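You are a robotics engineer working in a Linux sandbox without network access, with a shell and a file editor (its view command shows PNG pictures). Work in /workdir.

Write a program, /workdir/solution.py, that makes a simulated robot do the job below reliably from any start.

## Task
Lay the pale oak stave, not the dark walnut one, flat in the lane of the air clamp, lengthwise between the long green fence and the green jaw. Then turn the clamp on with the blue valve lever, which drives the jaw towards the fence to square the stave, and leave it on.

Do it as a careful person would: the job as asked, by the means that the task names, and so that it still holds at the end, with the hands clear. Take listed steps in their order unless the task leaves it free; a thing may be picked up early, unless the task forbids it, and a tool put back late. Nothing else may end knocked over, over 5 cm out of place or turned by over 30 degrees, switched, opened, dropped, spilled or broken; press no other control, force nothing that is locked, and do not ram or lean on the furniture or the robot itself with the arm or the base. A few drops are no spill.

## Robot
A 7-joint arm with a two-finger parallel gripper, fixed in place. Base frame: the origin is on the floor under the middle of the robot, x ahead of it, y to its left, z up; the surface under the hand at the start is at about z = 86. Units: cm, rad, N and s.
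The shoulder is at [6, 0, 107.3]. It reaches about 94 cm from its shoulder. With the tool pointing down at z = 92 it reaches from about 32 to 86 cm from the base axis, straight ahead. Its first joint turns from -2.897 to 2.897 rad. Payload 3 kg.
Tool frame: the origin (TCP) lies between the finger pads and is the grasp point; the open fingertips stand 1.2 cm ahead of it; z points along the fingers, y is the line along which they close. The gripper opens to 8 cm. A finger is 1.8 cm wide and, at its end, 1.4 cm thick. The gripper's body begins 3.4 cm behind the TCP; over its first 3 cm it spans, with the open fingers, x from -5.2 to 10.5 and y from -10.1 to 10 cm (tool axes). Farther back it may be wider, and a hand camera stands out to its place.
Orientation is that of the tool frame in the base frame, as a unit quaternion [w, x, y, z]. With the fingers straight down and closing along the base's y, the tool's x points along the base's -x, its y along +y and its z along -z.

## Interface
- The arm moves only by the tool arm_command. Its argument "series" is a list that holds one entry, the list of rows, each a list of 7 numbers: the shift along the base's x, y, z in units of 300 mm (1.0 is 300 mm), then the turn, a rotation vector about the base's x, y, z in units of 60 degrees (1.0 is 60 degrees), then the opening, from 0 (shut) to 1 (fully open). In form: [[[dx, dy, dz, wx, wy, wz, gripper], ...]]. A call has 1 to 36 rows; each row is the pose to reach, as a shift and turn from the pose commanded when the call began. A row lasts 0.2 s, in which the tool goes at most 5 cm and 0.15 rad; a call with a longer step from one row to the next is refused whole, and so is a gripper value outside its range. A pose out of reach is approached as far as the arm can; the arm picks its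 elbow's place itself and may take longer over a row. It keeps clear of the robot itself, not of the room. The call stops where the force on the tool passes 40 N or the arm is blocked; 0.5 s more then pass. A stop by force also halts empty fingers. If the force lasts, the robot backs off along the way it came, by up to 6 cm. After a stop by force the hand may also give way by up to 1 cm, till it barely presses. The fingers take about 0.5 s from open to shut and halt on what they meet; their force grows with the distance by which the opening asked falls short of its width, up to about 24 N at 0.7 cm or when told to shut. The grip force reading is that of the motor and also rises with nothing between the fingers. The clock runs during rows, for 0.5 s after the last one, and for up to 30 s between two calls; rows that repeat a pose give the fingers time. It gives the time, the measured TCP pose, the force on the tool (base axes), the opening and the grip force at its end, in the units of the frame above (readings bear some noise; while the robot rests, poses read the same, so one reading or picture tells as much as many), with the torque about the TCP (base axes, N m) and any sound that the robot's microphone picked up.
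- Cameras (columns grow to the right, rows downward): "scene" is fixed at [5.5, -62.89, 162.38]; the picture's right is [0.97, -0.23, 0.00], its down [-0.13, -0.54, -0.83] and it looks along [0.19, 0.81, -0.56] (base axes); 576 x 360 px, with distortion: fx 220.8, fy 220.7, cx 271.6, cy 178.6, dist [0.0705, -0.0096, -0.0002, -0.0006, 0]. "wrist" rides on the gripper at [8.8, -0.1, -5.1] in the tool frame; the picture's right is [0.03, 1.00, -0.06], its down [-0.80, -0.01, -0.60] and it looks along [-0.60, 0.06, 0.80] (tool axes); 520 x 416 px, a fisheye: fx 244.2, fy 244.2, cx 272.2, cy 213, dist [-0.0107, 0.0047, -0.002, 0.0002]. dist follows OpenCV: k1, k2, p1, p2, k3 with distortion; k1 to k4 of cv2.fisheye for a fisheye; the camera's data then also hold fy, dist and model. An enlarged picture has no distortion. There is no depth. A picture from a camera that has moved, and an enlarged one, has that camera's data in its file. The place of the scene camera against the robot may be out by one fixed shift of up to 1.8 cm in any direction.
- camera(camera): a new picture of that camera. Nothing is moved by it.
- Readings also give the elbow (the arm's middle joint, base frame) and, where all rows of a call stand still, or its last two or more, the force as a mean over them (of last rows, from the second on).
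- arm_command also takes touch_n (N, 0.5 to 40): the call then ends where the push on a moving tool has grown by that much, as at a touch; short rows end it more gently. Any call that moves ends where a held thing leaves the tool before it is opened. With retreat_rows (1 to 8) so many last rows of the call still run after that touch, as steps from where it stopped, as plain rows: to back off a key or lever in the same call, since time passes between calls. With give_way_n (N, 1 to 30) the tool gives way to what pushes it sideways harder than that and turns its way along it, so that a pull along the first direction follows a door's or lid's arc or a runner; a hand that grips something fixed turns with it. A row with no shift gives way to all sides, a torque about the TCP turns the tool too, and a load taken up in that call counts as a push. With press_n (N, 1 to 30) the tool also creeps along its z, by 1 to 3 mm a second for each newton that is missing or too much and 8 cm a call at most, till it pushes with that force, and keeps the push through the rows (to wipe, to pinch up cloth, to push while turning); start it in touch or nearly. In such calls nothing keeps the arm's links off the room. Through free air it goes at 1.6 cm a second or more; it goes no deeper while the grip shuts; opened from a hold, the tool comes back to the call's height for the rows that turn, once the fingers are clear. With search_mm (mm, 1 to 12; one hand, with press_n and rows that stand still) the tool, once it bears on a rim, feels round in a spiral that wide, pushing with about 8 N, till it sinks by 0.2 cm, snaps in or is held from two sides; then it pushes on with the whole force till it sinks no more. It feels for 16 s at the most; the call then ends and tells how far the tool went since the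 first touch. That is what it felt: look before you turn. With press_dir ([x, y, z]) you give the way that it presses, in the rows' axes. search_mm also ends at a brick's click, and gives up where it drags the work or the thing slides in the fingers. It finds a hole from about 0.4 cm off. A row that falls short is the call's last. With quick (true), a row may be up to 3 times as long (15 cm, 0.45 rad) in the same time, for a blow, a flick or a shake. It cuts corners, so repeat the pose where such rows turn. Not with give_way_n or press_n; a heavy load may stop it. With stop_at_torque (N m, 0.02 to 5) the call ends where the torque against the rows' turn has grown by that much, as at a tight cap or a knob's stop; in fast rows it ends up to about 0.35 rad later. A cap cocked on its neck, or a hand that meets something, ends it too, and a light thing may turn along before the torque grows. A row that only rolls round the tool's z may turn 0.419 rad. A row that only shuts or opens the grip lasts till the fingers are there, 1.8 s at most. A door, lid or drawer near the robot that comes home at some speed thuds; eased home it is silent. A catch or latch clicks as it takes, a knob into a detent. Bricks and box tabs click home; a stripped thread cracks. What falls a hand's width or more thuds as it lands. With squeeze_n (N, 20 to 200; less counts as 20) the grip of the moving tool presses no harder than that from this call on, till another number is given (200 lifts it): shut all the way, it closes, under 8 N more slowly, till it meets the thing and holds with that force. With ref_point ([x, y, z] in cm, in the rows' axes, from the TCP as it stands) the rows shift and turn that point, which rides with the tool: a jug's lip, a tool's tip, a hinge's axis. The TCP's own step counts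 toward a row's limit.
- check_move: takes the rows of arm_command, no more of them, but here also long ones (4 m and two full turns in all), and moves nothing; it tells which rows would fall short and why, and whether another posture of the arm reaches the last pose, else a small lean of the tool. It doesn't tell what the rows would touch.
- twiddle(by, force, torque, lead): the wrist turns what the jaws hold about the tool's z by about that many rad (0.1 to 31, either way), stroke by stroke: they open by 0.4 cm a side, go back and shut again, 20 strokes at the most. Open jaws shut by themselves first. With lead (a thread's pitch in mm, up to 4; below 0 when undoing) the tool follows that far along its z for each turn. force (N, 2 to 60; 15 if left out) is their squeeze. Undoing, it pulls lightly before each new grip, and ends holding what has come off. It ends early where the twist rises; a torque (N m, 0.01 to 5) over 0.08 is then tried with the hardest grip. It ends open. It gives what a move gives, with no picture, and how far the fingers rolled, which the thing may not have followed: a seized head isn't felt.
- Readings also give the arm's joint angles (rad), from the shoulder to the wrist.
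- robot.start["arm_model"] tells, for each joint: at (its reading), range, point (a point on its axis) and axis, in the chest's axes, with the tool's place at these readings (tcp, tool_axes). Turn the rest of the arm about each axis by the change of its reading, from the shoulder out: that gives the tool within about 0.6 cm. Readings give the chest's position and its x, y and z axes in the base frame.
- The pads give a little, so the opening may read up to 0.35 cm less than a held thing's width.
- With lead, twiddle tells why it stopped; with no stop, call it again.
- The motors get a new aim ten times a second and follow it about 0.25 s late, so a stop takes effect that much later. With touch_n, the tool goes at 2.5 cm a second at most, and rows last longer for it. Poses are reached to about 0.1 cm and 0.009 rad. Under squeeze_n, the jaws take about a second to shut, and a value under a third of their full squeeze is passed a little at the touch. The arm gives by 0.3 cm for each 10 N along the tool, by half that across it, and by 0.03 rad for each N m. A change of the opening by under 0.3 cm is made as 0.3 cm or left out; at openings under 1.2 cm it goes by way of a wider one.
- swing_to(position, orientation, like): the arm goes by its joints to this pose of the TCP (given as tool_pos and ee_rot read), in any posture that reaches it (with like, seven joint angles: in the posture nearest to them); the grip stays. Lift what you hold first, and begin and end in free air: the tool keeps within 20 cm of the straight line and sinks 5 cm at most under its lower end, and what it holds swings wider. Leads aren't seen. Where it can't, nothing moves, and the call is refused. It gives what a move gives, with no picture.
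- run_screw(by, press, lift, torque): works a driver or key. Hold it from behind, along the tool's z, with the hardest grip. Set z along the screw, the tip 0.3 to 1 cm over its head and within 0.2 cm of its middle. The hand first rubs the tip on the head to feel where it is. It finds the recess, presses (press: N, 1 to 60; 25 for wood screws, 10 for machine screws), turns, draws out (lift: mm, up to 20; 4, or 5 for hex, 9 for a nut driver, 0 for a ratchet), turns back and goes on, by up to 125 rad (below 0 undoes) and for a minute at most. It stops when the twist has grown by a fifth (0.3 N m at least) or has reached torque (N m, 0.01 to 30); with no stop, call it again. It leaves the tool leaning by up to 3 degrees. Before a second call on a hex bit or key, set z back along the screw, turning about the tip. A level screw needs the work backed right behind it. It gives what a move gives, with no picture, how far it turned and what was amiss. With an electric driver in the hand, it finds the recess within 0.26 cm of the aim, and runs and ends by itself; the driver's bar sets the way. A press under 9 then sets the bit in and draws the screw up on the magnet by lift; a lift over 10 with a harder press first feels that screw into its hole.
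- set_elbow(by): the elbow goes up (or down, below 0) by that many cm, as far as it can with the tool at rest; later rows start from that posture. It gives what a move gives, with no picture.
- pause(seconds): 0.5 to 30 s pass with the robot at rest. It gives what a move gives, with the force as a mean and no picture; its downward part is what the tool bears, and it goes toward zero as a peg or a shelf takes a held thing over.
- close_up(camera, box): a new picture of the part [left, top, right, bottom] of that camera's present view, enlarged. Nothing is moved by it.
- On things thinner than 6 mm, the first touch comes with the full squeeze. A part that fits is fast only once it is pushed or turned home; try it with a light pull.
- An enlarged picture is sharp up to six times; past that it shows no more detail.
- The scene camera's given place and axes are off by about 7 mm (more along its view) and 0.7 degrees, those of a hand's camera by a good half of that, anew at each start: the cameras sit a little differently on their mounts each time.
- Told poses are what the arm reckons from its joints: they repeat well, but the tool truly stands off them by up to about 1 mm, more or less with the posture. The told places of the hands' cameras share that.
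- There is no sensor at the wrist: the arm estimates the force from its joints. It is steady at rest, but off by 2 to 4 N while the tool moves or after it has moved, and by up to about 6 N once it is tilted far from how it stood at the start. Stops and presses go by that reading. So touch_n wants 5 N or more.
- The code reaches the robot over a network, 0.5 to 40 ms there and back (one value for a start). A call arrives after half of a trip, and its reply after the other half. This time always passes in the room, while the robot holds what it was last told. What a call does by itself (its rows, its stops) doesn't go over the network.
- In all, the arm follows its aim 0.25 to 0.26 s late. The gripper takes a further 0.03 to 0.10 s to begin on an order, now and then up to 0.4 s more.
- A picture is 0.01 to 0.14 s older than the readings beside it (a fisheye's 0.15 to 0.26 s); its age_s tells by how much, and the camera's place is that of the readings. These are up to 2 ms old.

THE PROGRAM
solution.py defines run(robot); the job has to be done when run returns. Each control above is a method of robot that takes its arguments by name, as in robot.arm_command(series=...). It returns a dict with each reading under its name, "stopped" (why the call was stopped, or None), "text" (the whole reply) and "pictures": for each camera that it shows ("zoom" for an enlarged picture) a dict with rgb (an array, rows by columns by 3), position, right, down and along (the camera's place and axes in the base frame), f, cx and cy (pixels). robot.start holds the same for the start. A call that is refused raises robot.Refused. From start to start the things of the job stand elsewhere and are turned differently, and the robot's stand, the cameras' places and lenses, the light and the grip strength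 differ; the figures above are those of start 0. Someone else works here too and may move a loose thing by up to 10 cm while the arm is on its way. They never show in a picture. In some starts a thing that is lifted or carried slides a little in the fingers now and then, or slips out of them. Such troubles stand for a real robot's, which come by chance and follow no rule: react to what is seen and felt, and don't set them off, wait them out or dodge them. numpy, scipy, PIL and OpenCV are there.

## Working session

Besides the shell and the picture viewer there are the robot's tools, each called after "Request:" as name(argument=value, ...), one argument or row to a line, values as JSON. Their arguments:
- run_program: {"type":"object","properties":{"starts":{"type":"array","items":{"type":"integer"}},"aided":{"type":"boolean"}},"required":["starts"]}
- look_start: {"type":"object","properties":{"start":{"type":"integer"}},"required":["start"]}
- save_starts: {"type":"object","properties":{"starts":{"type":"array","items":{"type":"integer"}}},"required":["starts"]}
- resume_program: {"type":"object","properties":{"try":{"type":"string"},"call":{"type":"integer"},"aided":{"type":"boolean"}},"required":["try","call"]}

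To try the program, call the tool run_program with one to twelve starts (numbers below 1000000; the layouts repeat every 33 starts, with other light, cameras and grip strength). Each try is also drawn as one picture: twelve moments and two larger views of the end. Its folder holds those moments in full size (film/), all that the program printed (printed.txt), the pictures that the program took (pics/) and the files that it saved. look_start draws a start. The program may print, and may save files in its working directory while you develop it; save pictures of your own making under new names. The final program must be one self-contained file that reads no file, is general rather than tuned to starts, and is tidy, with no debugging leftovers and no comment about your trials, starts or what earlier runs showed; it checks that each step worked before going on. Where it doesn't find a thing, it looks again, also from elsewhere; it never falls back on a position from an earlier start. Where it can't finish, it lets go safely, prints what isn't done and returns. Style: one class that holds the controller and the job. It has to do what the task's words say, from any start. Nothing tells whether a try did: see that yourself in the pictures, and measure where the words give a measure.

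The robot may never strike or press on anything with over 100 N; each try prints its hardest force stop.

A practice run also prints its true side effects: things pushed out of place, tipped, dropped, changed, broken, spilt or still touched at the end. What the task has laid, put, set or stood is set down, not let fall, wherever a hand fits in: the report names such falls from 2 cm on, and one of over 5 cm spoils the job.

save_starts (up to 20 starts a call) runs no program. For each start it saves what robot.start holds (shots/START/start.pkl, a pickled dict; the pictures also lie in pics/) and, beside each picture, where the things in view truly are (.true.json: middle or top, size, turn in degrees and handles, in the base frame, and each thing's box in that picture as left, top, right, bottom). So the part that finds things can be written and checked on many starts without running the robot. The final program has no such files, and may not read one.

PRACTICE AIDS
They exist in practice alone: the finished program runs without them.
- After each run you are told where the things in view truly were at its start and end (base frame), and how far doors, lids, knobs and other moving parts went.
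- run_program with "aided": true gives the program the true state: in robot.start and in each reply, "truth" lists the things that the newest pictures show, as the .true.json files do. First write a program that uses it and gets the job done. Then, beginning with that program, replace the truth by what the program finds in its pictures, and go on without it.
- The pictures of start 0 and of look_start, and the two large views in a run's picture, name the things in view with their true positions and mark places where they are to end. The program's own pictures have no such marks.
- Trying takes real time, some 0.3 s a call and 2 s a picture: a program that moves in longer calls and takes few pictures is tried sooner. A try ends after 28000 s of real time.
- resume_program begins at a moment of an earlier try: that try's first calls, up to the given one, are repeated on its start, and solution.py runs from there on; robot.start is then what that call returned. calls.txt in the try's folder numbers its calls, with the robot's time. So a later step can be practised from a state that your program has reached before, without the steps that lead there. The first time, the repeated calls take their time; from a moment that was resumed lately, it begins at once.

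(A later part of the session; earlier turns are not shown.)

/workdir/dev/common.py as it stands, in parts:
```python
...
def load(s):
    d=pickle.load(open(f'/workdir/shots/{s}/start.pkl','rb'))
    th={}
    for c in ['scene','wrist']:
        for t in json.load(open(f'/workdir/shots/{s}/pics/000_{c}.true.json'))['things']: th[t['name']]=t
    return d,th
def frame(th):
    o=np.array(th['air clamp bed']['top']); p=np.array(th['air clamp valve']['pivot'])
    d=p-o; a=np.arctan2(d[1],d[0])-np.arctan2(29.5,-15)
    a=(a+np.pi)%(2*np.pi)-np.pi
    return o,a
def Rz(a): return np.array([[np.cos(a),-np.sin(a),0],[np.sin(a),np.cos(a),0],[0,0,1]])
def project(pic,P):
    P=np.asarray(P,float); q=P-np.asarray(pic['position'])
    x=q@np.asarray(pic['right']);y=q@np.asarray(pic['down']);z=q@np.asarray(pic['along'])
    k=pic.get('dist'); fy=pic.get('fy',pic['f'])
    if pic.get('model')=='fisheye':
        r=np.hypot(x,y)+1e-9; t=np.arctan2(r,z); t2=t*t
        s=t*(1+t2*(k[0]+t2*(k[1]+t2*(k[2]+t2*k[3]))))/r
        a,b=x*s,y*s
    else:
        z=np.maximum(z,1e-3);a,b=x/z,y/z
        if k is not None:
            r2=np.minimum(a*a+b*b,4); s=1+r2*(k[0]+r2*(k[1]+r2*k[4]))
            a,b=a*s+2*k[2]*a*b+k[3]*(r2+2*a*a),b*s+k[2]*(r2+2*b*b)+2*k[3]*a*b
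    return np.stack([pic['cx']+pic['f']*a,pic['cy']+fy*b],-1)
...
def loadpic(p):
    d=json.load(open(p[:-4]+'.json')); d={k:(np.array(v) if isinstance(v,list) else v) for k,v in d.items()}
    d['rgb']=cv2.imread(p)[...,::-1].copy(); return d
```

Request:
run_program(
  starts=[12,16,2,7,3,10],
  aided=true,
)

```text
start 12: the program ran to its end; ended at 38 s after 31 calls; force stops 0; side effects: none; picture: runs/009_start12/film.png
truly, at the start (base frame, cm): oak stave middle [72.3, 15.4, 88.3], turned 39.0 degrees; air clamp bed top [68.6, 40.6, 88.8], turned 43.0 degrees; air clamp valve middle [40.8, 55.2, 97.8], turned to 0.0 degrees (shut 0.0, open 90.0)
truly, at the end (base frame, cm): oak stave middle [69.9, 15.4, 88.3], turned 39.0 degrees; air clamp bed top [68.6, 40.6, 88.8], turned 43.0 degrees; air clamp valve middle [40.8, 55.2, 97.8], turned to 0.0 degrees (shut 0.0, open 90.0); air clamp jaw middle [61.2, 48.7, 90.7], slid to 0.0 (shut 0.0, open 11.0); walnut stave middle [94.2, 37.9, 88.3], turned 45.0 degrees; stave tenons drawer middle [77.3, 29.6, 68.4], slid to 3.96 (shut 0.0, open 40.8)
truly, parts that move: air clamp valve turns from 0 (shut) to 90 (open) degrees: 0 at the start, 0 to 0 on the way, 0 at the end; air clamp jaw slides from 0 (shut) to 110 (open) mm: 0 at the start, 0 to 0 on the way, 0 at the end; stave tenons drawer slides from 0 (shut) to 408 (open) mm: 39.6 at the start, 39.6 to 39.6 on the way, 39.6 at the end

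start 16: the program ran to its end; ended at 58 s after 44 calls; force stops 0; side effects: none; picture: runs/009_start16/film.png
truly, at the start (base frame, cm): oak stave middle [61.9, 22.7, 87.3], turned 54.0 degrees; air clamp bed top [56.6, 47.0, 87.8], turned 48.0 degrees; air clamp valve middle [27.6, 58.9, 96.8], turned to 0.0 degrees (shut 0.0, open 90.0)
truly, at the end (base frame, cm): oak stave middle [61.2, 17.3, 87.3], turned 48.0 degrees; air clamp bed top [56.6, 47.0, 87.8], turned 48.0 degrees; air clamp valve middle [27.6, 58.9, 96.8], turned to 0.0 degrees (shut 0.0, open 90.0); stave tenons drawer middle [63.3, 39.5, 67.4], slid to 0.0 (shut 0.0, open 40.8); walnut stave middle [82.4, 47.8, 87.3], turned 51.0 degrees; air clamp jaw middle [48.4, 54.4, 89.6], slid to 0.0 (shut 0.0, open 11.0)
truly, parts that move: air clamp valve turns from 0 (shut) to 90 (open) degrees: 0 at the start, 0 to 0 on the way, 0 at the end; air clamp jaw slides from 0 (shut) to 110 (open) mm: 0 at the start, 0 to 0 on the way, 0 at the end; stave tenons drawer slides from 0 (shut) to 408 (open) mm: 0 at the start, 0 to 0 on the way, 0 at the end

start 2: the program ran to its end; ended at 44 s after 35 calls; force stops 0; side effects: none; picture: runs/009_start2/film.png
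truly, at the start (base frame, cm): oak stave middle [62.6, 22.1, 88.1], turned 49.0 degrees; air clamp bed top [60.1, 47.2, 88.6], turned 44.0 degrees; air clamp valve middle [31.9, 60.8, 97.6], turned to 0.0 degrees (shut 0.0, open 90.0)
truly, at the end (base frame, cm): oak stave middle [60.7, 40.3, 90.1], turned 43.0 degrees; air clamp bed top [60.1, 47.2, 88.6], turned 44.0 degrees; air clamp jaw middle [52.4, 55.1, 90.5], slid to 0.0 (shut 0.0, open 11.0); walnut stave middle [85.3, 44.0, 88.1], turned 43.0 degrees; stave tenons drawer middle [66.4, 39.3, 68.2], slid to 0.0 (shut 0.0, open 40.8)
truly, parts that move: air clamp valve turns from 0 (shut) to 90 (open) degrees: 0 at the start, 0 to 0 on the way, 0 at the end; air clamp jaw slides from 0 (shut) to 110 (open) mm: 0 at the start, 0 to 0 on the way, 0 at the end; stave tenons drawer slides from 0 (shut) to 408 (open) mm: 0 at the start, 0 to 0 on the way, 0 at the end

start 7: the program ran to its end; ended at 39 s after 31 calls; force stops 0; side effects: none; picture: runs/009_start7/film.png
truly, at the start (base frame, cm): oak stave middle [66.5, 24.8, 88.2], turned 45.0 degrees; air clamp bed top [65.5, 45.9, 88.7], turned 43.0 degrees; air clamp valve middle [37.7, 60.3, 97.7], turned to 0.0 degrees (shut 0.0, open 90.0)
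truly, at the end (base frame, cm): oak stave middle [67.4, 16.1, 88.2], turned 43.0 degrees; air clamp bed top [65.5, 45.9, 88.7], turned 43.0 degrees; air clamp valve middle [37.7, 60.3, 97.7], turned to 0.0 degrees (shut 0.0, open 90.0); air clamp jaw middle [58.0, 53.9, 90.6], slid to 0.0 (shut 0.0, open 11.0); walnut stave middle [89.8, 46.3, 88.2], turned 44.0 degrees
truly, parts that move: air clamp valve turns from 0 (shut) to 90 (open) degrees: 0 at the start, 0 to 0 on the way, 0 at the end; air clamp jaw slides from 0 (shut) to 110 (open) mm: 0 at the start, 0 to 0 on the way, 0 at the end

start 3: the program ran to its end; ended at 37 s after 31 calls; force stops 0; side effects: oak stave was let fall 3 cm into its place; picture: runs/009_start3/film.png
truly, at the start (base frame, cm): oak stave middle [63.5, 21.7, 86.5], turned 13.0 degrees; air clamp bed top [60.2, 49.0, 87.0], turned 46.0 degrees; air clamp valve middle [31.7, 62.1, 96.0], turned to 0.0 degrees (shut 0.0, open 90.0)
truly, at the end (base frame, cm): oak stave middle [63.3, 21.4, 86.5], turned 9.0 degrees; air clamp bed top [60.2, 49.0, 87.0], turned 46.0 degrees; air clamp valve middle [31.7, 62.1, 96.0], turned to 0.0 degrees (shut 0.0, open 90.0); air clamp jaw middle [52.4, 56.7, 88.9], slid to 0.0 (shut 0.0, open 11.0); walnut stave middle [85.5, 47.1, 86.5], turned 39.0 degrees
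truly, parts that move: air clamp valve turns from 0 (shut) to 90 (open) degrees: 0 at the start, 0 to 0 on the way, 0 at the end; air clamp jaw slides from 0 (shut) to 110 (open) mm: 0 at the start, 0 to 0 on the way, 0 at the end

start 10: the program ran to its end; ended at 58 s after 44 calls; force stops 0; side effects: none; picture: runs/009_start10/film.png
truly, at the start (base frame, cm): oak stave middle [69.6, 8.5, 87.7], turned -119.0 degrees; air clamp bed top [68.7, 34.3, 88.2], turned 39.0 degrees; air clamp valve middle [41.8, 50.3, 97.2], turned to 0.0 degrees (shut 0.0, open 90.0)
truly, at the end (base frame, cm): oak stave middle [69.0, 3.9, 87.7], turned -144.0 degrees; air clamp bed top [68.7, 34.3, 88.2], turned 39.0 degrees; air clamp valve middle [41.8, 50.3, 97.2], turned to 0.0 degrees (shut 0.0, open 90.0); walnut stave middle [93.6, 29.2, 87.7], turned 37.0 degrees; air clamp jaw middle [61.7, 42.8, 90.1], slid to 0.0 (shut 0.0, open 11.0)
truly, parts that move: air clamp valve turns from 0 (shut) to 90 (open) degrees: 0 at the start, 0 to 0 on the way, 0 at the end; air clamp jaw slides from 0 (shut) to 110 (open) mm: 0 at the start, 0 to 0 on the way, 0 at the end; stave tenons drawer slides from 0 (shut) to 408 (open) mm: 52.1 at the start, 52.1 to 52.1 on the way, 52.1 at the end
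```

```bash
cd /workdir; for s in 12 16 2 7 3 10; do echo == $s; tail -n +11 runs/009_start$s/log.txt | sed "s/ T \[[^]]*\]//; s/stop None//; s/go \[[^]]*\] //; s/  */ /g" | awk '/stave/{print prev " ||" $0; prev=""; next}{prev=substr($0,1,100)}' ; done
```

```text
== 12
 || stave [-14.31 -21.07 -0.5 ] rel [ 0.74 -3.12 -9.59] -4 0
-> [-25.29 -20.4 0.81] F [-0.3 -0.9 1. ] gap 7.99 0.0 t 20.0 || stave [-14.31 -21.07 -0.5 ] rel [10.99 -0.67 -1.31] -4 0
-> [-25.31 -20.4 0.82] F [ 0.3 -1.2 0.4] gap 5.98 42.2 t 21.6 || stave [-14.31 -21.07 -0.5 ] rel [11. -0.67 -1.32] -4 0
-> [-30.05 -23.11 8.9 ] F [-0.3 0.9 -1.3] gap 7.98 0.0 t 27.4 || stave [-18.96 -23.18 -0.5 ] rel [11.09 -0.07 -9.4 ] -1 0
-> [-18.96 -23.12 -0.44] F [ 0.4 -0.3 0. ] gap 7.98 0.2 t 32.2 || stave [-18.96 -23.18 -0.5 ] rel [-0. -0.06 -0.06] -1 0
-> [-18.97 -23.11 -0.37] F [-0.2 0.3 1. ] gap 6.01 42.6 t 33.8 || stave [-19.03 -23.11 -0.5 ] rel [-0.06 -0.01 -0.13] -1 0
-> [-18.98 -23.14 7.08] F [-0.6 1.6 -5.1] gap 6.01 41.8 t 35.2 || stave [-18.96 -23.18 7. ] rel [ 0.02 -0.04 -0.08] -1 0
-> [-13.23 -16.14 7.09] F [-1.3 1.6 -0.6] gap 0.0 20.6 stop stopped in row 4: the held thing left th || stave [-16.08 -19.45 -0.5 ] rel [-2.84 -3.31 -7.59] -4 0
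-> [-13.27 -16.12 19.08] F [-0.2 -1.1 -0.8] gap 0.0 20.4 t 37.8 || stave [-16.08 -19.45 -0.5 ] rel [ -2.81 -3.33 -19.58] -4 0
== 16
 || stave [-14.51 -20.2 -0.5 ] rel [ 0.46 -2.22 -9.51] 6 0
-> [-25.31 -21.32 2.15] F [0.9 0. 0.2] gap 8.0 0.0 stop stopped in row 12: the force on the tool cha || stave [-22.04 -22. -0.5 ] rel [ 3.26 -0.68 -2.65] 6 0
-> [-25.33 -21.31 8.95] F [ 0.8 -0.1 -0.7] gap 8.0 0.0 t 20.4 || stave [-22.04 -22. -0.5 ] rel [ 3.28 -0.69 -9.45] 6 0
-> [-25.25 -22.33 0.77] F [ 0.8 1.4 -1.1] gap 8.0 0.0 t 24.2 || stave [-22.04 -22. -0.5 ] rel [ 3.21 0.33 -1.27] 6 0
-> [-25.27 -22.31 0.78] F [ 0.2 1.9 -1.2] gap 5.98 31.7 t 25.8 || stave [-22.04 -22. -0.5 ] rel [ 3.23 0.31 -1.28] 6 0
-> [-22.29 -23.17 8.92] F [ 0.3 -1.4 0.7] gap 8.0 0.1 t 31.1 || stave [-19.06 -23.22 -0.5 ] rel [ 3.23 -0.04 -9.42] 0 0
-> [-19.08 -23.27 -0.36] F [0.1 1.1 0.7] gap 8.0 0.1 t 35.3 || stave [-19.06 -23.22 -0.5 ] rel [ 0.02 0.06 -0.14] 0 0
-> [-19.09 -23.25 -0.36] F [-0.3 1.7 0.9] gap 6.01 32.4 t 36.9 || stave [-19.06 -23.22 -0.5 ] rel [ 0.02 0.03 -0.14] 0 0
-> [-19.12 -23.16 7.18] F [ 0.1 -0.4 -2.6] gap 6.01 32.1 t 38.2 || stave [-19.06 -23.22 7. ] rel [ 0.06 -0.05 -0.18] 0 0
-> [ 0.01 -0.04 7.09] F [ 0.7 -0.7 -3. ] gap 6.01 31.7 t 41.3 || stave [ 0.07 -0.07 6.9 ] rel [ 0.06 -0.03 -0.19] 0 0
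-> [-19.06 -23.2 7.12] F [ 0.6 -1.1 -3.2] gap 6.01 32.0 t 44.5 || stave [-19.06 -23.22 7. ] rel [-0. -0.01 -0.12] 0 0
-> [-0.04 -0.06 7.15] F [ 1.2 -1. -3.2] gap 6.01 31.7 t 47.6 || stave [ 0.07 -0.07 7. ] rel [ 0.11 -0.01 -0.15] 0 0
-> [-19.01 -23.21 7.18] F [ 1.7 -0.4 -1.9] gap 6.01 31.8 t 50.8 || stave [-19. -23.29 7. ] rel [ 0.02 -0.08 -0.18] 0 0
-> [-19.1 -23.21 11.65] F [-0.5 -1. -1.2] gap 8.0 0.0 t 58.2 || stave [-19. -23.29 -0.5 ] rel [ 0.11 -0.08 -12.15] 0 0
== 2
 || stave [-15.77 -19.68 -0.5 ] rel [-0.72 -1.67 -9.57] 5 0
-> [-25.3 -20.39 0.8 ] F [ 0.6 -0.1 1.4] gap 8.0 0.1 t 19.9 || stave [-15.77 -19.68 -0.5 ] rel [ 9.52 0.71 -1.3 ] 5 0
-> [-25.3 -20.44 0.81] F [-0.2 1.3 1.8] gap 5.99 25.7 t 21.5 || stave [-15.77 -19.68 -0.5 ] rel [ 9.52 0.75 -1.31] 5 0
-> [-28.56 -23.15 8.87] F [ 0.2 0.8 -2.4] gap 8.0 0.1 t 25.7 || stave [-18.99 -23.25 -0.5 ] rel [ 9.57 -0.1 -9.37] 0 0
-> [-18.94 -23.25 -0.4 ] F [-0.6 0.1 -0.8] gap 8.0 0.0 t 30.4 || stave [-18.99 -23.25 -0.5 ] rel [-0.05 -0.01 -0.1 ] 0 0
-> [-18.95 -23.23 -0.43] F [-0.4 -0.3 -0.7] gap 6.0 25.6 t 32.0 || stave [-18.99 -23.25 -0.5 ] rel [-0.04 -0.02 -0.07] 0 0
-> [-18.98 -23.18 7.11] F [-0.9 1.1 -4.6] gap 6.0 25.8 t 33.4 || stave [-19.06 -23.18 7. ] rel [-0.08 -0.01 -0.11] 0 0
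-> [0.03 0.01 7.04] F [-0.7 0.3 -4.2] gap 6.0 26.2 t 36.5 || stave [0. 0. 7.] rel [-0.03 -0.01 -0.04] 1 0
-> [-18.96 -23.18 7.1 ] F [-1.2 2. -2.4] gap 6.0 25.4 t 39.7 || stave [-18.99 -23.25 7. ] rel [-0.03 -0.07 -0.1 ] 1 0
-> [-0.56 -0.7 7.14] F [ 1.2 0.2 -0.3] gap 0.0 20.2 stop stopped in row 13: the held thing left the  || stave [-4.4 -5.35 1.5 ] rel [-3.84 -4.65 -5.64] -1 0
-> [-0.61 -0.69 19.15] F [-0. 1.3 -1. ] gap 0.0 20.1 t 44.1 || stave [-4.4 -5.35 1.5 ] rel [ -3.79 -4.66 -17.65] -1 0
== 7
 || stave [-13.64 -16.13 -0.5 ] rel [ 1.4 1.86 -9.56] 2 0
-> [-25.32 -16.53 0.8 ] F [-0.9 1.1 -0.1] gap 8.01 0.0 t 20.1 || stave [-13.64 -16.13 -0.5 ] rel [11.69 0.4 -1.3 ] 2 0
-> [-25.33 -16.52 0.8 ] F [-2. 1.6 -0.1] gap 5.98 24.6 t 21.8 || stave [-13.64 -16.13 -0.5 ] rel [11.7 0.39 -1.3 ] 2 0
-> [-30.69 -23.18 8.97] F [-2. 1.4 0.9] gap 7.99 0.1 t 26.8 || stave [-18.9 -23.12 -0.5 ] rel [11.79 0.06 -9.47] 0 0
-> [-18.84 -23.11 -0.42] F [-0.9 -0.5 1.1] gap 7.99 0.1 t 31.5 || stave [-18.9 -23.12 -0.5 ] rel [-0.06 -0.01 -0.08] 0 0
-> [-18.85 -23.11 -0.42] F [-0.5 -0.4 0.8] gap 6.01 24.0 t 33.0 || stave [-18.9 -23.12 -0.5 ] rel [-0.05 -0.01 -0.08] 0 0
-> [-18.91 -23.1 6.97] F [-1. 1.3 -1.7] gap 0.0 19.3 stop stopped in row 4: the held thing left the  || stave [-18.9 -23.12 -0.5 ] rel [ 0.01 -0.02 -7.47] 0 0
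-> [ 0. -0.1 7.15] F [ 0.6 -0.2 -0.4] gap 0.0 18.7 t 37.6 || stave [-18.9 -23.12 -0.5 ] rel [-18.9 -23.02 -7.65] 0 0
-> [ 0.04 0. 19.09] F [-1.4 1.2 -1.8] gap 0.0 19.0 t 38.8 || stave [-18.9 -23.12 -0.5 ] rel [-18.94 -23.12 -19.59] 0 0
== 3
 || stave [-17.22 -21.44 -0.5 ] rel [-2.16 -3.5 -9.58] -33 0
-> [-25.26 -16.25 5.21] F [-1.3 1. 1. ] gap 8.01 0.0 stop stopped in row 6: the force on the tool ch || stave [-17.22 -21.44 -0.5 ] rel [ 8.04 -5.2 -5.71] -33 0
-> [-25.27 -16.25 5.22] F [-1.1 1.1 0.7] gap 0.0 19.6 t 20.3 || stave [-17.22 -21.44 -0.5 ] rel [ 8.05 -5.19 -5.72] -33 0
-> [-28.68 -23.19 8.92] F [-0.2 1.3 0.4] gap 8.01 0.0 t 25.2 || stave [-17.14 -21.23 -0.5 ] rel [11.53 1.96 -9.42] -34 0
-> [-17.16 -21.33 -0.34] F [-1.3 -0.8 2.8] gap 8.01 0.0 t 30.2 || stave [-17.14 -21.23 -0.5 ] rel [ 0.02 0.1 -0.16] -34 0
-> [-17.2 -21.32 -0.33] F [-1.7 -1.8 2.6] gap 6.0 25.1 t 31.8 || stave [-17.29 -21.37 -0.5 ] rel [-0.09 -0.06 -0.17] -34 0
-> [-17.21 -21.28 7.08] F [-0.9 1.6 0.5] gap 0.0 19.7 stop stopped in row 4: the held thing left the || stave [-17.57 -21.51 -0.5 ] rel [-0.36 -0.23 -7.58] -37 0
-> [-0.05 -0.03 7.11] F [-0.3 1.3 0.2] gap 0.0 19.8 t 36.1 || stave [-17.57 -21.51 -0.5 ] rel [-17.52 -21.47 -7.61] -37 0
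-> [-0.01 -0.07 19.11] F [ 0. 0.7 -1.4] gap 0.0 19.5 t 37.2 || stave [-17.57 -21.51 -0.5 ] rel [-17.56 -21.44 -19.61] -37 0
== 10
 || stave [-15.66 -20.52 -0.5 ] rel [-0.69 -2.51 -9.51] 22 0
-> [-25.31 -24.42 2.24] F [-0.3 -0.5 2.1] gap 7.99 0.1 stop stopped in row 12: the force on the tool || stave [-21.33 -20.66 -0.5 ] rel [ 3.98 3.76 -2.74] 22 0
-> [-25.31 -24.3 9.03] F [-0.1 0.3 -0.9] gap 7.99 0.1 t 21.6 || stave [-21.33 -20.66 -0.5 ] rel [ 3.97 3.65 -9.53] 22 0
-> [-25.29 -22.2 0.82] F [ 0.6 0.3 -0.2] gap 7.99 0.1 t 25.5 || stave [-21.33 -20.66 -0.5 ] rel [ 3.95 1.54 -1.32] 22 0
-> [-25.31 -22.19 0.81] F [ 0.5 0.8 -0.4] gap 5.98 32.1 t 27.1 || stave [-21.33 -20.66 -0.5 ] rel [ 3.98 1.54 -1.31] 22 0
-> [-23.26 -23.19 8.93] F [ 0.4 1.2 -1.7] gap 7.99 0.0 t 32.3 || stave [-19.1 -23.14 -0.5 ] rel [ 4.17 0.05 -9.43] 1 0
-> [-19.11 -23.1 -0.44] F [-1.4 0.4 -0.7] gap 7.99 0.0 t 36.9 || stave [-19.1 -23.14 -0.5 ] rel [ 0.01 -0.03 -0.06] 1 0
-> [-19.11 -23.1 -0.43] F [-1.8 1.1 -0.7] gap 6.02 32.0 t 38.5 || stave [-19.04 -23.06 -0.5 ] rel [ 0.07 0.04 -0.07] 0 0
-> [-19.13 -23.08 7.13] F [-0.8 -0.8 -3.7] gap 6.02 32.1 t 39.8 || stave [-19.1 -23.14 7.1 ] rel [ 0.03 -0.05 -0.03] 0 0
-> [-0.04 0.03 7.06] F [ 0.3 -0.1 -3.8] gap 6.02 32.5 t 43.0 || stave [0. 0. 7.] rel [ 0.04 -0.03 -0.06] 0 0
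-> [-19.07 -23.05 7.11] F [ 0.5 1.5 -4. ] gap 6.02 31.9 t 46.2 || stave [-19.04 -23.06 7.1 ] rel [ 0.04 -0. -0.01] 0 0
-> [0.05 0.1 7.08] F [-0.7 -1. -1.7] gap 6.02 32.0 t 49.4 || stave [0.06 0.08 7. ] rel [ 0.01 -0.02 -0.08] 0 0
-> [-19.07 -23.05 7.08] F [ 2.6 0.7 -4.7] gap 6.02 31.9 t 52.6 || stave [-19.04 -23.06 7.1 ] rel [ 0.04 -0. 0.02] 0 0
-> [-19.1 -23.09 15.55] F [ 0. -0.4 -2.8] gap 7.99 0.0 t 58.3 || stave [-19.04 -23.7 -0.5 ] rel [ 0.05 -0.61 -16.05] -3 0
```

```bash
cd /workdir/dev; cat > dims.py <<'E'
from common import *
import glob,re
from scipy.optimize import least_squares
from scipy.ndimage import gaussian_filter1d
from scipy.spatial.transform import Rotation as Rot
np.set_printoptions(precision=2,suppress=True,linewidth=150)
# u0,u1,v0,v1,ztop
D0=np.array([[-21.5,21.5,-12,-9.5,4],[-14.6,14.6,9.75,12.25,3.5],[-23.5,23.5,-12,42,0],[-13,13,-3,3,1]],float)
def edges(D,k,eye,st):
    u0,u1,v0,v1,z=D[k]; P=[];N=[]
    nl=30; ns=30 if k==2 else 6
    for n,a,b,c in [((0,-1),(u0,v0),(u1,v0),nl),((0,1),(u0,v1),(u1,v1),nl),((-1,0),(u0,v0),(u0,v1),ns),((1,0),(u1,v0),(u1,v1),ns)]:
        if k==2 and n==(0,-1): continue
        t=np.linspace(0,1,c+4)[2:-2,None]; p=np.array(a)*(1-t)+np.array(b)*t
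        zz=z
        if k==2 and (eye[:2]-D0[2][[0,2] if sum(n)<0 else [1,3]])@n>0: zz=z-2
        P.append(np.c_[p,np.full(c,zz)]);N.append(np.tile([*n,0],(c,1)))
    P=np.vstack(P);N=np.vstack(N).astype(float)
    if k==3: P=P@Rz(st[2]).T+[st[0],st[1],0]; N=N@Rz(st[2]).T
    return P,N
def cam(p,m):
    A=np.c_[p['right'],p['down'],p['along']]; q=dict(p); q['position']=p['position']+A@m[:3]
    A=A@Rot.from_rotvec(m[3:]).as_matrix(); q['right'],q['down'],q['along']=A.T; return q,A
out=[]
for r in sorted(glob.glob('../runs/00[789]_*')):
    s=int(r.split('start')[1]); d,th=load(s); o,a=frame(th)
    c=Rz(a).T@(np.array(th['oak stave']['centre'])-o)
    pics=[loadpic(f) for f in sorted(glob.glob(r+'/pics/*wrist.png'))[1:6]]
    x=np.r_[np.zeros(6),o[:2],a,c[:2],np.radians(th['oak stave']['yaw'])-a,D0.ravel()]; x0=x.copy()
    eyes=[Rz(a).T@(p['position']-o) for p in pics]
    for reach in (1.0,0.6,0.4,0.4):
        obs=[]; oo=np.r_[x[6:8],o[2]]
        for p,eye in zip(pics,eyes):
            q,A=cam(p,x[:6]); im=cv2.GaussianBlur(p['rgb'].astype(np.float32),(0,0),0.6)
            for k in range(4):
                P,N=edges(x[12:].reshape(4,5),k,eye,x[9:12]); off=np.arange(-1.2,1.21,0.03)
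                W=(P[:,None]+off[None,:,None]*N[:,None])@Rz(x[8]).T+oo
                m=project(q,W).astype(np.float32); col=cv2.remap(im,m[...,0],m[...,1],cv2.INTER_CUBIC)
                g=gaussian_filter1d(np.linalg.norm(col-col[:,:6].mean(1,keepdims=True),axis=2),3,order=1)
                b=np.argmax(g*np.exp(-(off/reach)**2),1); i=np.arange(len(b)); ok=(g[i,b]>0.8)&(col.max(2).min(1)>8)
                ray=(W[i,b]-q['position'])@A; ray/=np.linalg.norm(ray,axis=1)[:,None]
                obs.append((p,eye,k,ok,ray))
        sig=np.r_[[.4]*3,[.007]*3,.06,.06,.002,.3,.3,.02,np.array([[.5,.5,.5,.5,.3]]*2+[[.5,.5,.5,.5,.03]]*2).ravel()]
        def res(x):
            R=[];oo=np.r_[x[6:8],o[2]]
            for p,eye,k,ok,ray in obs:
                q,A=cam(p,x[:6]); P,N=edges(x[12:].reshape(4,5),k,eye,x[9:12])
                n=np.cross(P@Rz(x[8]).T+oo-q['position'],np.cross(N,[0,0,1])@Rz(x[8]).T); n/=np.linalg.norm(n,axis=1)[:,None]
                e=((ray@A.T)*n).sum(1)[ok]*250/0.5; R.append(np.sign(e)*np.sqrt(np.log1p(e*e)))
            return np.r_[np.concatenate(R),(x-x0)/sig]
        f=least_squares(res,x,x_scale=sig,max_nfev=8); x=f.x
    print(s,x[:3],np.degrees(x[3:6]),x[6:8]-x0[6:8],x[9:11]-x0[9:11],np.median(abs(f.fun)).round(2)); out.append(x[12:].reshape(4,5))
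print(np.median(out,0));print(np.std(out,0))
E
time python3 dims.py
```

```text
16 [-0.21 -0.2  -0.55] [ 0.15 -0.23  0.03] [-0.    0.01] [0.05 0.02] 0.32
2 [-0.39  0.58  0.47] [-0.22  0.15 -0.18] [-0.    0.01] [-0.02  0.04] 0.42
28 [ 0.11 -0.03  0.94] [ 0.06  0.15 -0.58] [ 0.02 -0.02] [-0.03 -0.07] 0.38
4 [-0.33 -0.09  0.9 ] [-0.08  0.31 -0.12] [ 0.01 -0.01] [-0.02 -0.05] 0.37
12 [ 0.18  0.19 -0.31] [-0.32  0.42  0.05] [-0.01  0.  ] [-0.03  0.05] 0.33
13 [-0.16  0.76 -0.49] [ 0.31  0.14 -0.17] [-0.    0.01] [0.05 0.08] 0.4
14 [ 0.38  0.19 -0.01] [-0.27  0.29  0.18] [-0. -0.] [-0.01  0.02] 0.31
10 [-0.13 -0.41  0.14] [0.38 0.35 0.26] [-0.01 -0.  ] [-0.01  0.03] 0.37
12 [ 0.17  0.19 -0.34] [-0.35  0.45  0.14] [-0.  0.] [-0.03  0.04] 0.34
16 [-0.2  -0.22 -0.5 ] [ 0.14 -0.25  0.09] [-0.  0.] [0.05 0.03] 0.3
2 [-0.36  0.56  0.43] [-0.25  0.09 -0.1 ] [-0.    0.01] [-0.02  0.02] 0.38
3 [0.76 0.39 0.34] [-0.33  0.01 -0.26] [0.01 0.01] [-0.01  0.01] 0.4
7 [ 0.21  0.27 -0.42] [ 0.04  0.12 -0.38] [-0.  0.] [0.   0.04] 0.43
[[-21.84  21.98 -12.39  -9.51   3.93]
 [-14.96  14.95   9.59  12.52   3.41]
 [-23.88  23.79 -12.    42.39   0.01]
 [-13.01  12.99  -2.95   3.02   0.97]]
[[0.05 0.1  0.09 0.1  0.05]
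 [0.04 0.09 0.1  0.11 0.05]
 [0.13 0.13 0.   0.25 0.02]
 [0.07 0.05 0.05 0.06 0.02]]
real	0m45.017s
user	1m21.066s
sys	0m0.212s
```

Request:
save_starts(
  starts=[40,73,106,58,91,36,69,1000,1001,1002,1003,1004,1005,1006,1007,1008,1009,1010,1011,1012],
)

```text
shots/40: start.pkl, pics/000_scene.true.json, pics/000_wrist.true.json
shots/73: start.pkl, pics/000_scene.true.json, pics/000_wrist.true.json
shots/106: start.pkl, pics/000_scene.true.json, pics/000_wrist.true.json
shots/58: start.pkl, pics/000_scene.true.json, pics/000_wrist.true.json
shots/91: start.pkl, pics/000_scene.true.json, pics/000_wrist.true.json
shots/36: start.pkl, pics/000_scene.true.json, pics/000_wrist.true.json
shots/69: start.pkl, pics/000_scene.true.json, pics/000_wrist.true.json
shots/1000: start.pkl, pics/000_scene.true.json, pics/000_wrist.true.json
shots/1001: start.pkl, pics/000_scene.true.json, pics/000_wrist.true.json
shots/1002: start.pkl, pics/000_scene.true.json, pics/000_wrist.true.json
shots/1003: start.pkl, pics/000_scene.true.json, pics/000_wrist.true.json
shots/1004: start.pkl, pics/000_scene.true.json, pics/000_wrist.true.json
shots/1005: start.pkl, pics/000_scene.true.json, pics/000_wrist.true.json
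shots/1006: start.pkl, pics/000_scene.true.json, pics/000_wrist.true.json
shots/1007: start.pkl, pics/000_scene.true.json, pics/000_wrist.true.json
shots/1008: start.pkl, pics/000_scene.true.json, pics/000_wrist.true.json
shots/1009: start.pkl, pics/000_scene.true.json, pics/000_wrist.true.json
shots/1010: start.pkl, pics/000_scene.true.json, pics/000_wrist.true.json
shots/1011: start.pkl, pics/000_scene.true.json, pics/000_wrist.true.json
shots/1012: start.pkl, pics/000_scene.true.json, pics/000_wrist.true.json
```

```bash
cd /workdir/dev; python3 -c "
from common import *
np.set_printoptions(precision=1,suppress=True)
for s in [7,40,73,106,25,58,91,3,36,69]+list(range(1000,1013)):
    d,th=load(s); o,a=frame(th); R=Rz(a)
    st=th.get('oak stave')
    if st is None: print(s,'no stave in view'); continue
    c=R.T@(np.array(st['centre'])-o)
    y=(st['yaw']-np.degrees(a)+90)%180-90
    print(s,s%33,round(np.degrees(a),1),o,'stave',c,round(y),st['size'],'valve',th['air clamp valve']['now'],'base',R.T@(np.array([6,0,107.3])-o),'tool',R.T@(np.array(d['tool_pos'])-o))
"
```

```text
7 7 42.9 [65.5 45.9 88.7] stave [-13.6 -16.1  -0.5] 2 [26.0, 6.0, 3.0] valve 0.0 base [-74.8   6.9  18.6] tool [-31.4   3.5  35.7]
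40 7 42.9 [65.5 45.9 88.2] stave [-13.6 -16.1  -0.5] 2 [26.0, 6.0, 3.0] valve 0.0 base [-74.8   6.9  19.1] tool [-46.3  33.4  40.3]
73 7 42.9 [65.5 45.9 88. ] stave [-13.6 -16.1  -0.5] 2 [26.0, 6.0, 3.0] valve 0.0 base [-74.8   6.9  19.3] tool [-40.1  41.7  36.4]
106 7 42.9 [65.5 45.9 88.1] stave [-13.6 -16.1  -0.5] 2 [26.0, 6.0, 3.0] valve 0.0 base [-74.8   6.9  19.2] tool [-37.9  36.4  42.4]
25 25 -5.7 [ 76.1 -15.3  87.2] stave [-15.  -15.9  -0.5] 2 [26.0, 6.0, 3.0] valve 0.0 base [-71.3   8.2  20.1] tool [-37.   28.7  40.1]
58 25 39.3 [64.6 43.  87.9] stave [-15.  -15.9  -0.6] 2 [26.0, 6.0, 3.0] valve 0.0 base [-72.6   3.9  19.4] tool [-39.   25.2  41.2]
91 25 39.3 [64.6 43.  88.3] stave [-15.  -15.9  -0.5] 2 [26.0, 6.0, 3.0] valve 0.0 base [-72.6   3.9  19. ] tool [-24.9  -4.6  41.9]
3 3 45.7 [60.2 49.  87. ] stave [-17.2 -21.4  -0.5] -33 [26.0, 6.0, 3.0] valve 0.0 base [-72.9   4.5  20.3] tool [-44.4 -11.2  41.5]
36 3 45.7 [60.2 49.  88. ] stave [-17.2 -21.4  -0.5] -33 [26.0, 6.0, 3.0] valve 0.0 base [-72.9   4.5  19.3] tool [-43.8 -12.2  41.5]
69 3 45.7 [60.2 49.  88.7] stave [-17.2 -21.4  -0.5] -33 [26.0, 6.0, 3.0] valve 0.0 base [-72.9   4.5  18.6] tool [-25.1   9.7  43.2]
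1000 10 39.3 [68.7 34.3 88.7] stave [-15.7 -20.5  -0.5] 22 [26.0, 6.0, 3.0] valve 0.0 base [-70.2  13.2  18.6] tool [-41.9 -21.1  40.4]
1001 11 49.8 [61.8 50.6 88.5] stave [-15.  -16.   -0.5] 2 [26.0, 6.0, 3.0] valve 0.0 base [-74.7   9.9  18.8] tool [-28.1  21.7  36.8]
1002 12 42.5 [68.6 40.6 87.3] stave [-14.3 -21.1  -0.5] -4 [26.0, 6.0, 3.0] valve 0.0 base [-73.6  12.4  20. ] tool [-39.   26.2  34.3]
1003 13 41.6 [70.2 39.9 88.4] stave [-15.1 -22.4  -0.5] 3 [26.0, 6.0, 3.0] valve 0.0 base [-74.5  12.8  18.9] tool [-38.4  25.   41.6]
1004 14 39.5 [69.6 39.9 87.6] stave [-16.1 -21.6  -0.6] 4 [26.0, 6.0, 3.0] valve 0.0 base [-74.5   9.7  19.7] tool [-40.8  18.1  37.5]
1005 15 41.6 [64.1 45.3 88.2] stave [-14.1 -17.4  -0.5] 0 [26.0, 6.0, 3.0] valve 0.0 base [-73.5   4.7  19.1] tool [-27.9   0.4  34.3]
1006 16 48.0 [56.6 47.  87. ] stave [-14.5 -20.2  -0.5] 6 [26.0, 6.0, 3.0] valve 0.0 base [-68.8   6.2  20.3] tool [-27.2   4.8  42.1]
1007 17 40.8 [69.1 37.3 88.3] stave [-14.1 -18.2  -0.5] 2 [26.0, 6.0, 3.0] valve 0.0 base [-72.1  13.   19. ] tool [-37.5   0.2  43.5]
1008 18 45.6 [64.2 44.4 88. ] stave [-14.5 -17.4  -0.5] 1 [26.0, 6.0, 3.0] valve 0.0 base [-72.4  10.5  19.3] tool [-38.1  32.3  42.4]
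1009 19 50.9 [57.6 54.6 88.6] stave [-15.9 -17.5  -0.5] 6 [26.0, 6.0, 3.0] valve 0.0 base [-74.9   5.6  18.7] tool [-28.9  23.3  44.6]
1010 20 40.7 [67.2 37.9 87.3] stave [-13.3 -22.5  -0.5] 9 [26.0, 6.0, 3.0] valve 0.0 base [-71.1  11.1  20. ] tool [-33.1  47.2  42.2]
1011 21 49.4 [61.1 52.  88.1] stave [-14.3 -21.6  -0.5] -2 [26.0, 6.0, 3.0] valve 0.0 base [-75.3   8.   19.2] tool [-34.6  -6.3  44.5]
1012 22 38.7 [72.5 37.  88.6] stave [-15.5 -18.5  -0.5] -3 [26.0, 6.0, 3.0] valve 0.0 base [-75.   12.7  18.7] tool [-39.8  44.   42.7]
```

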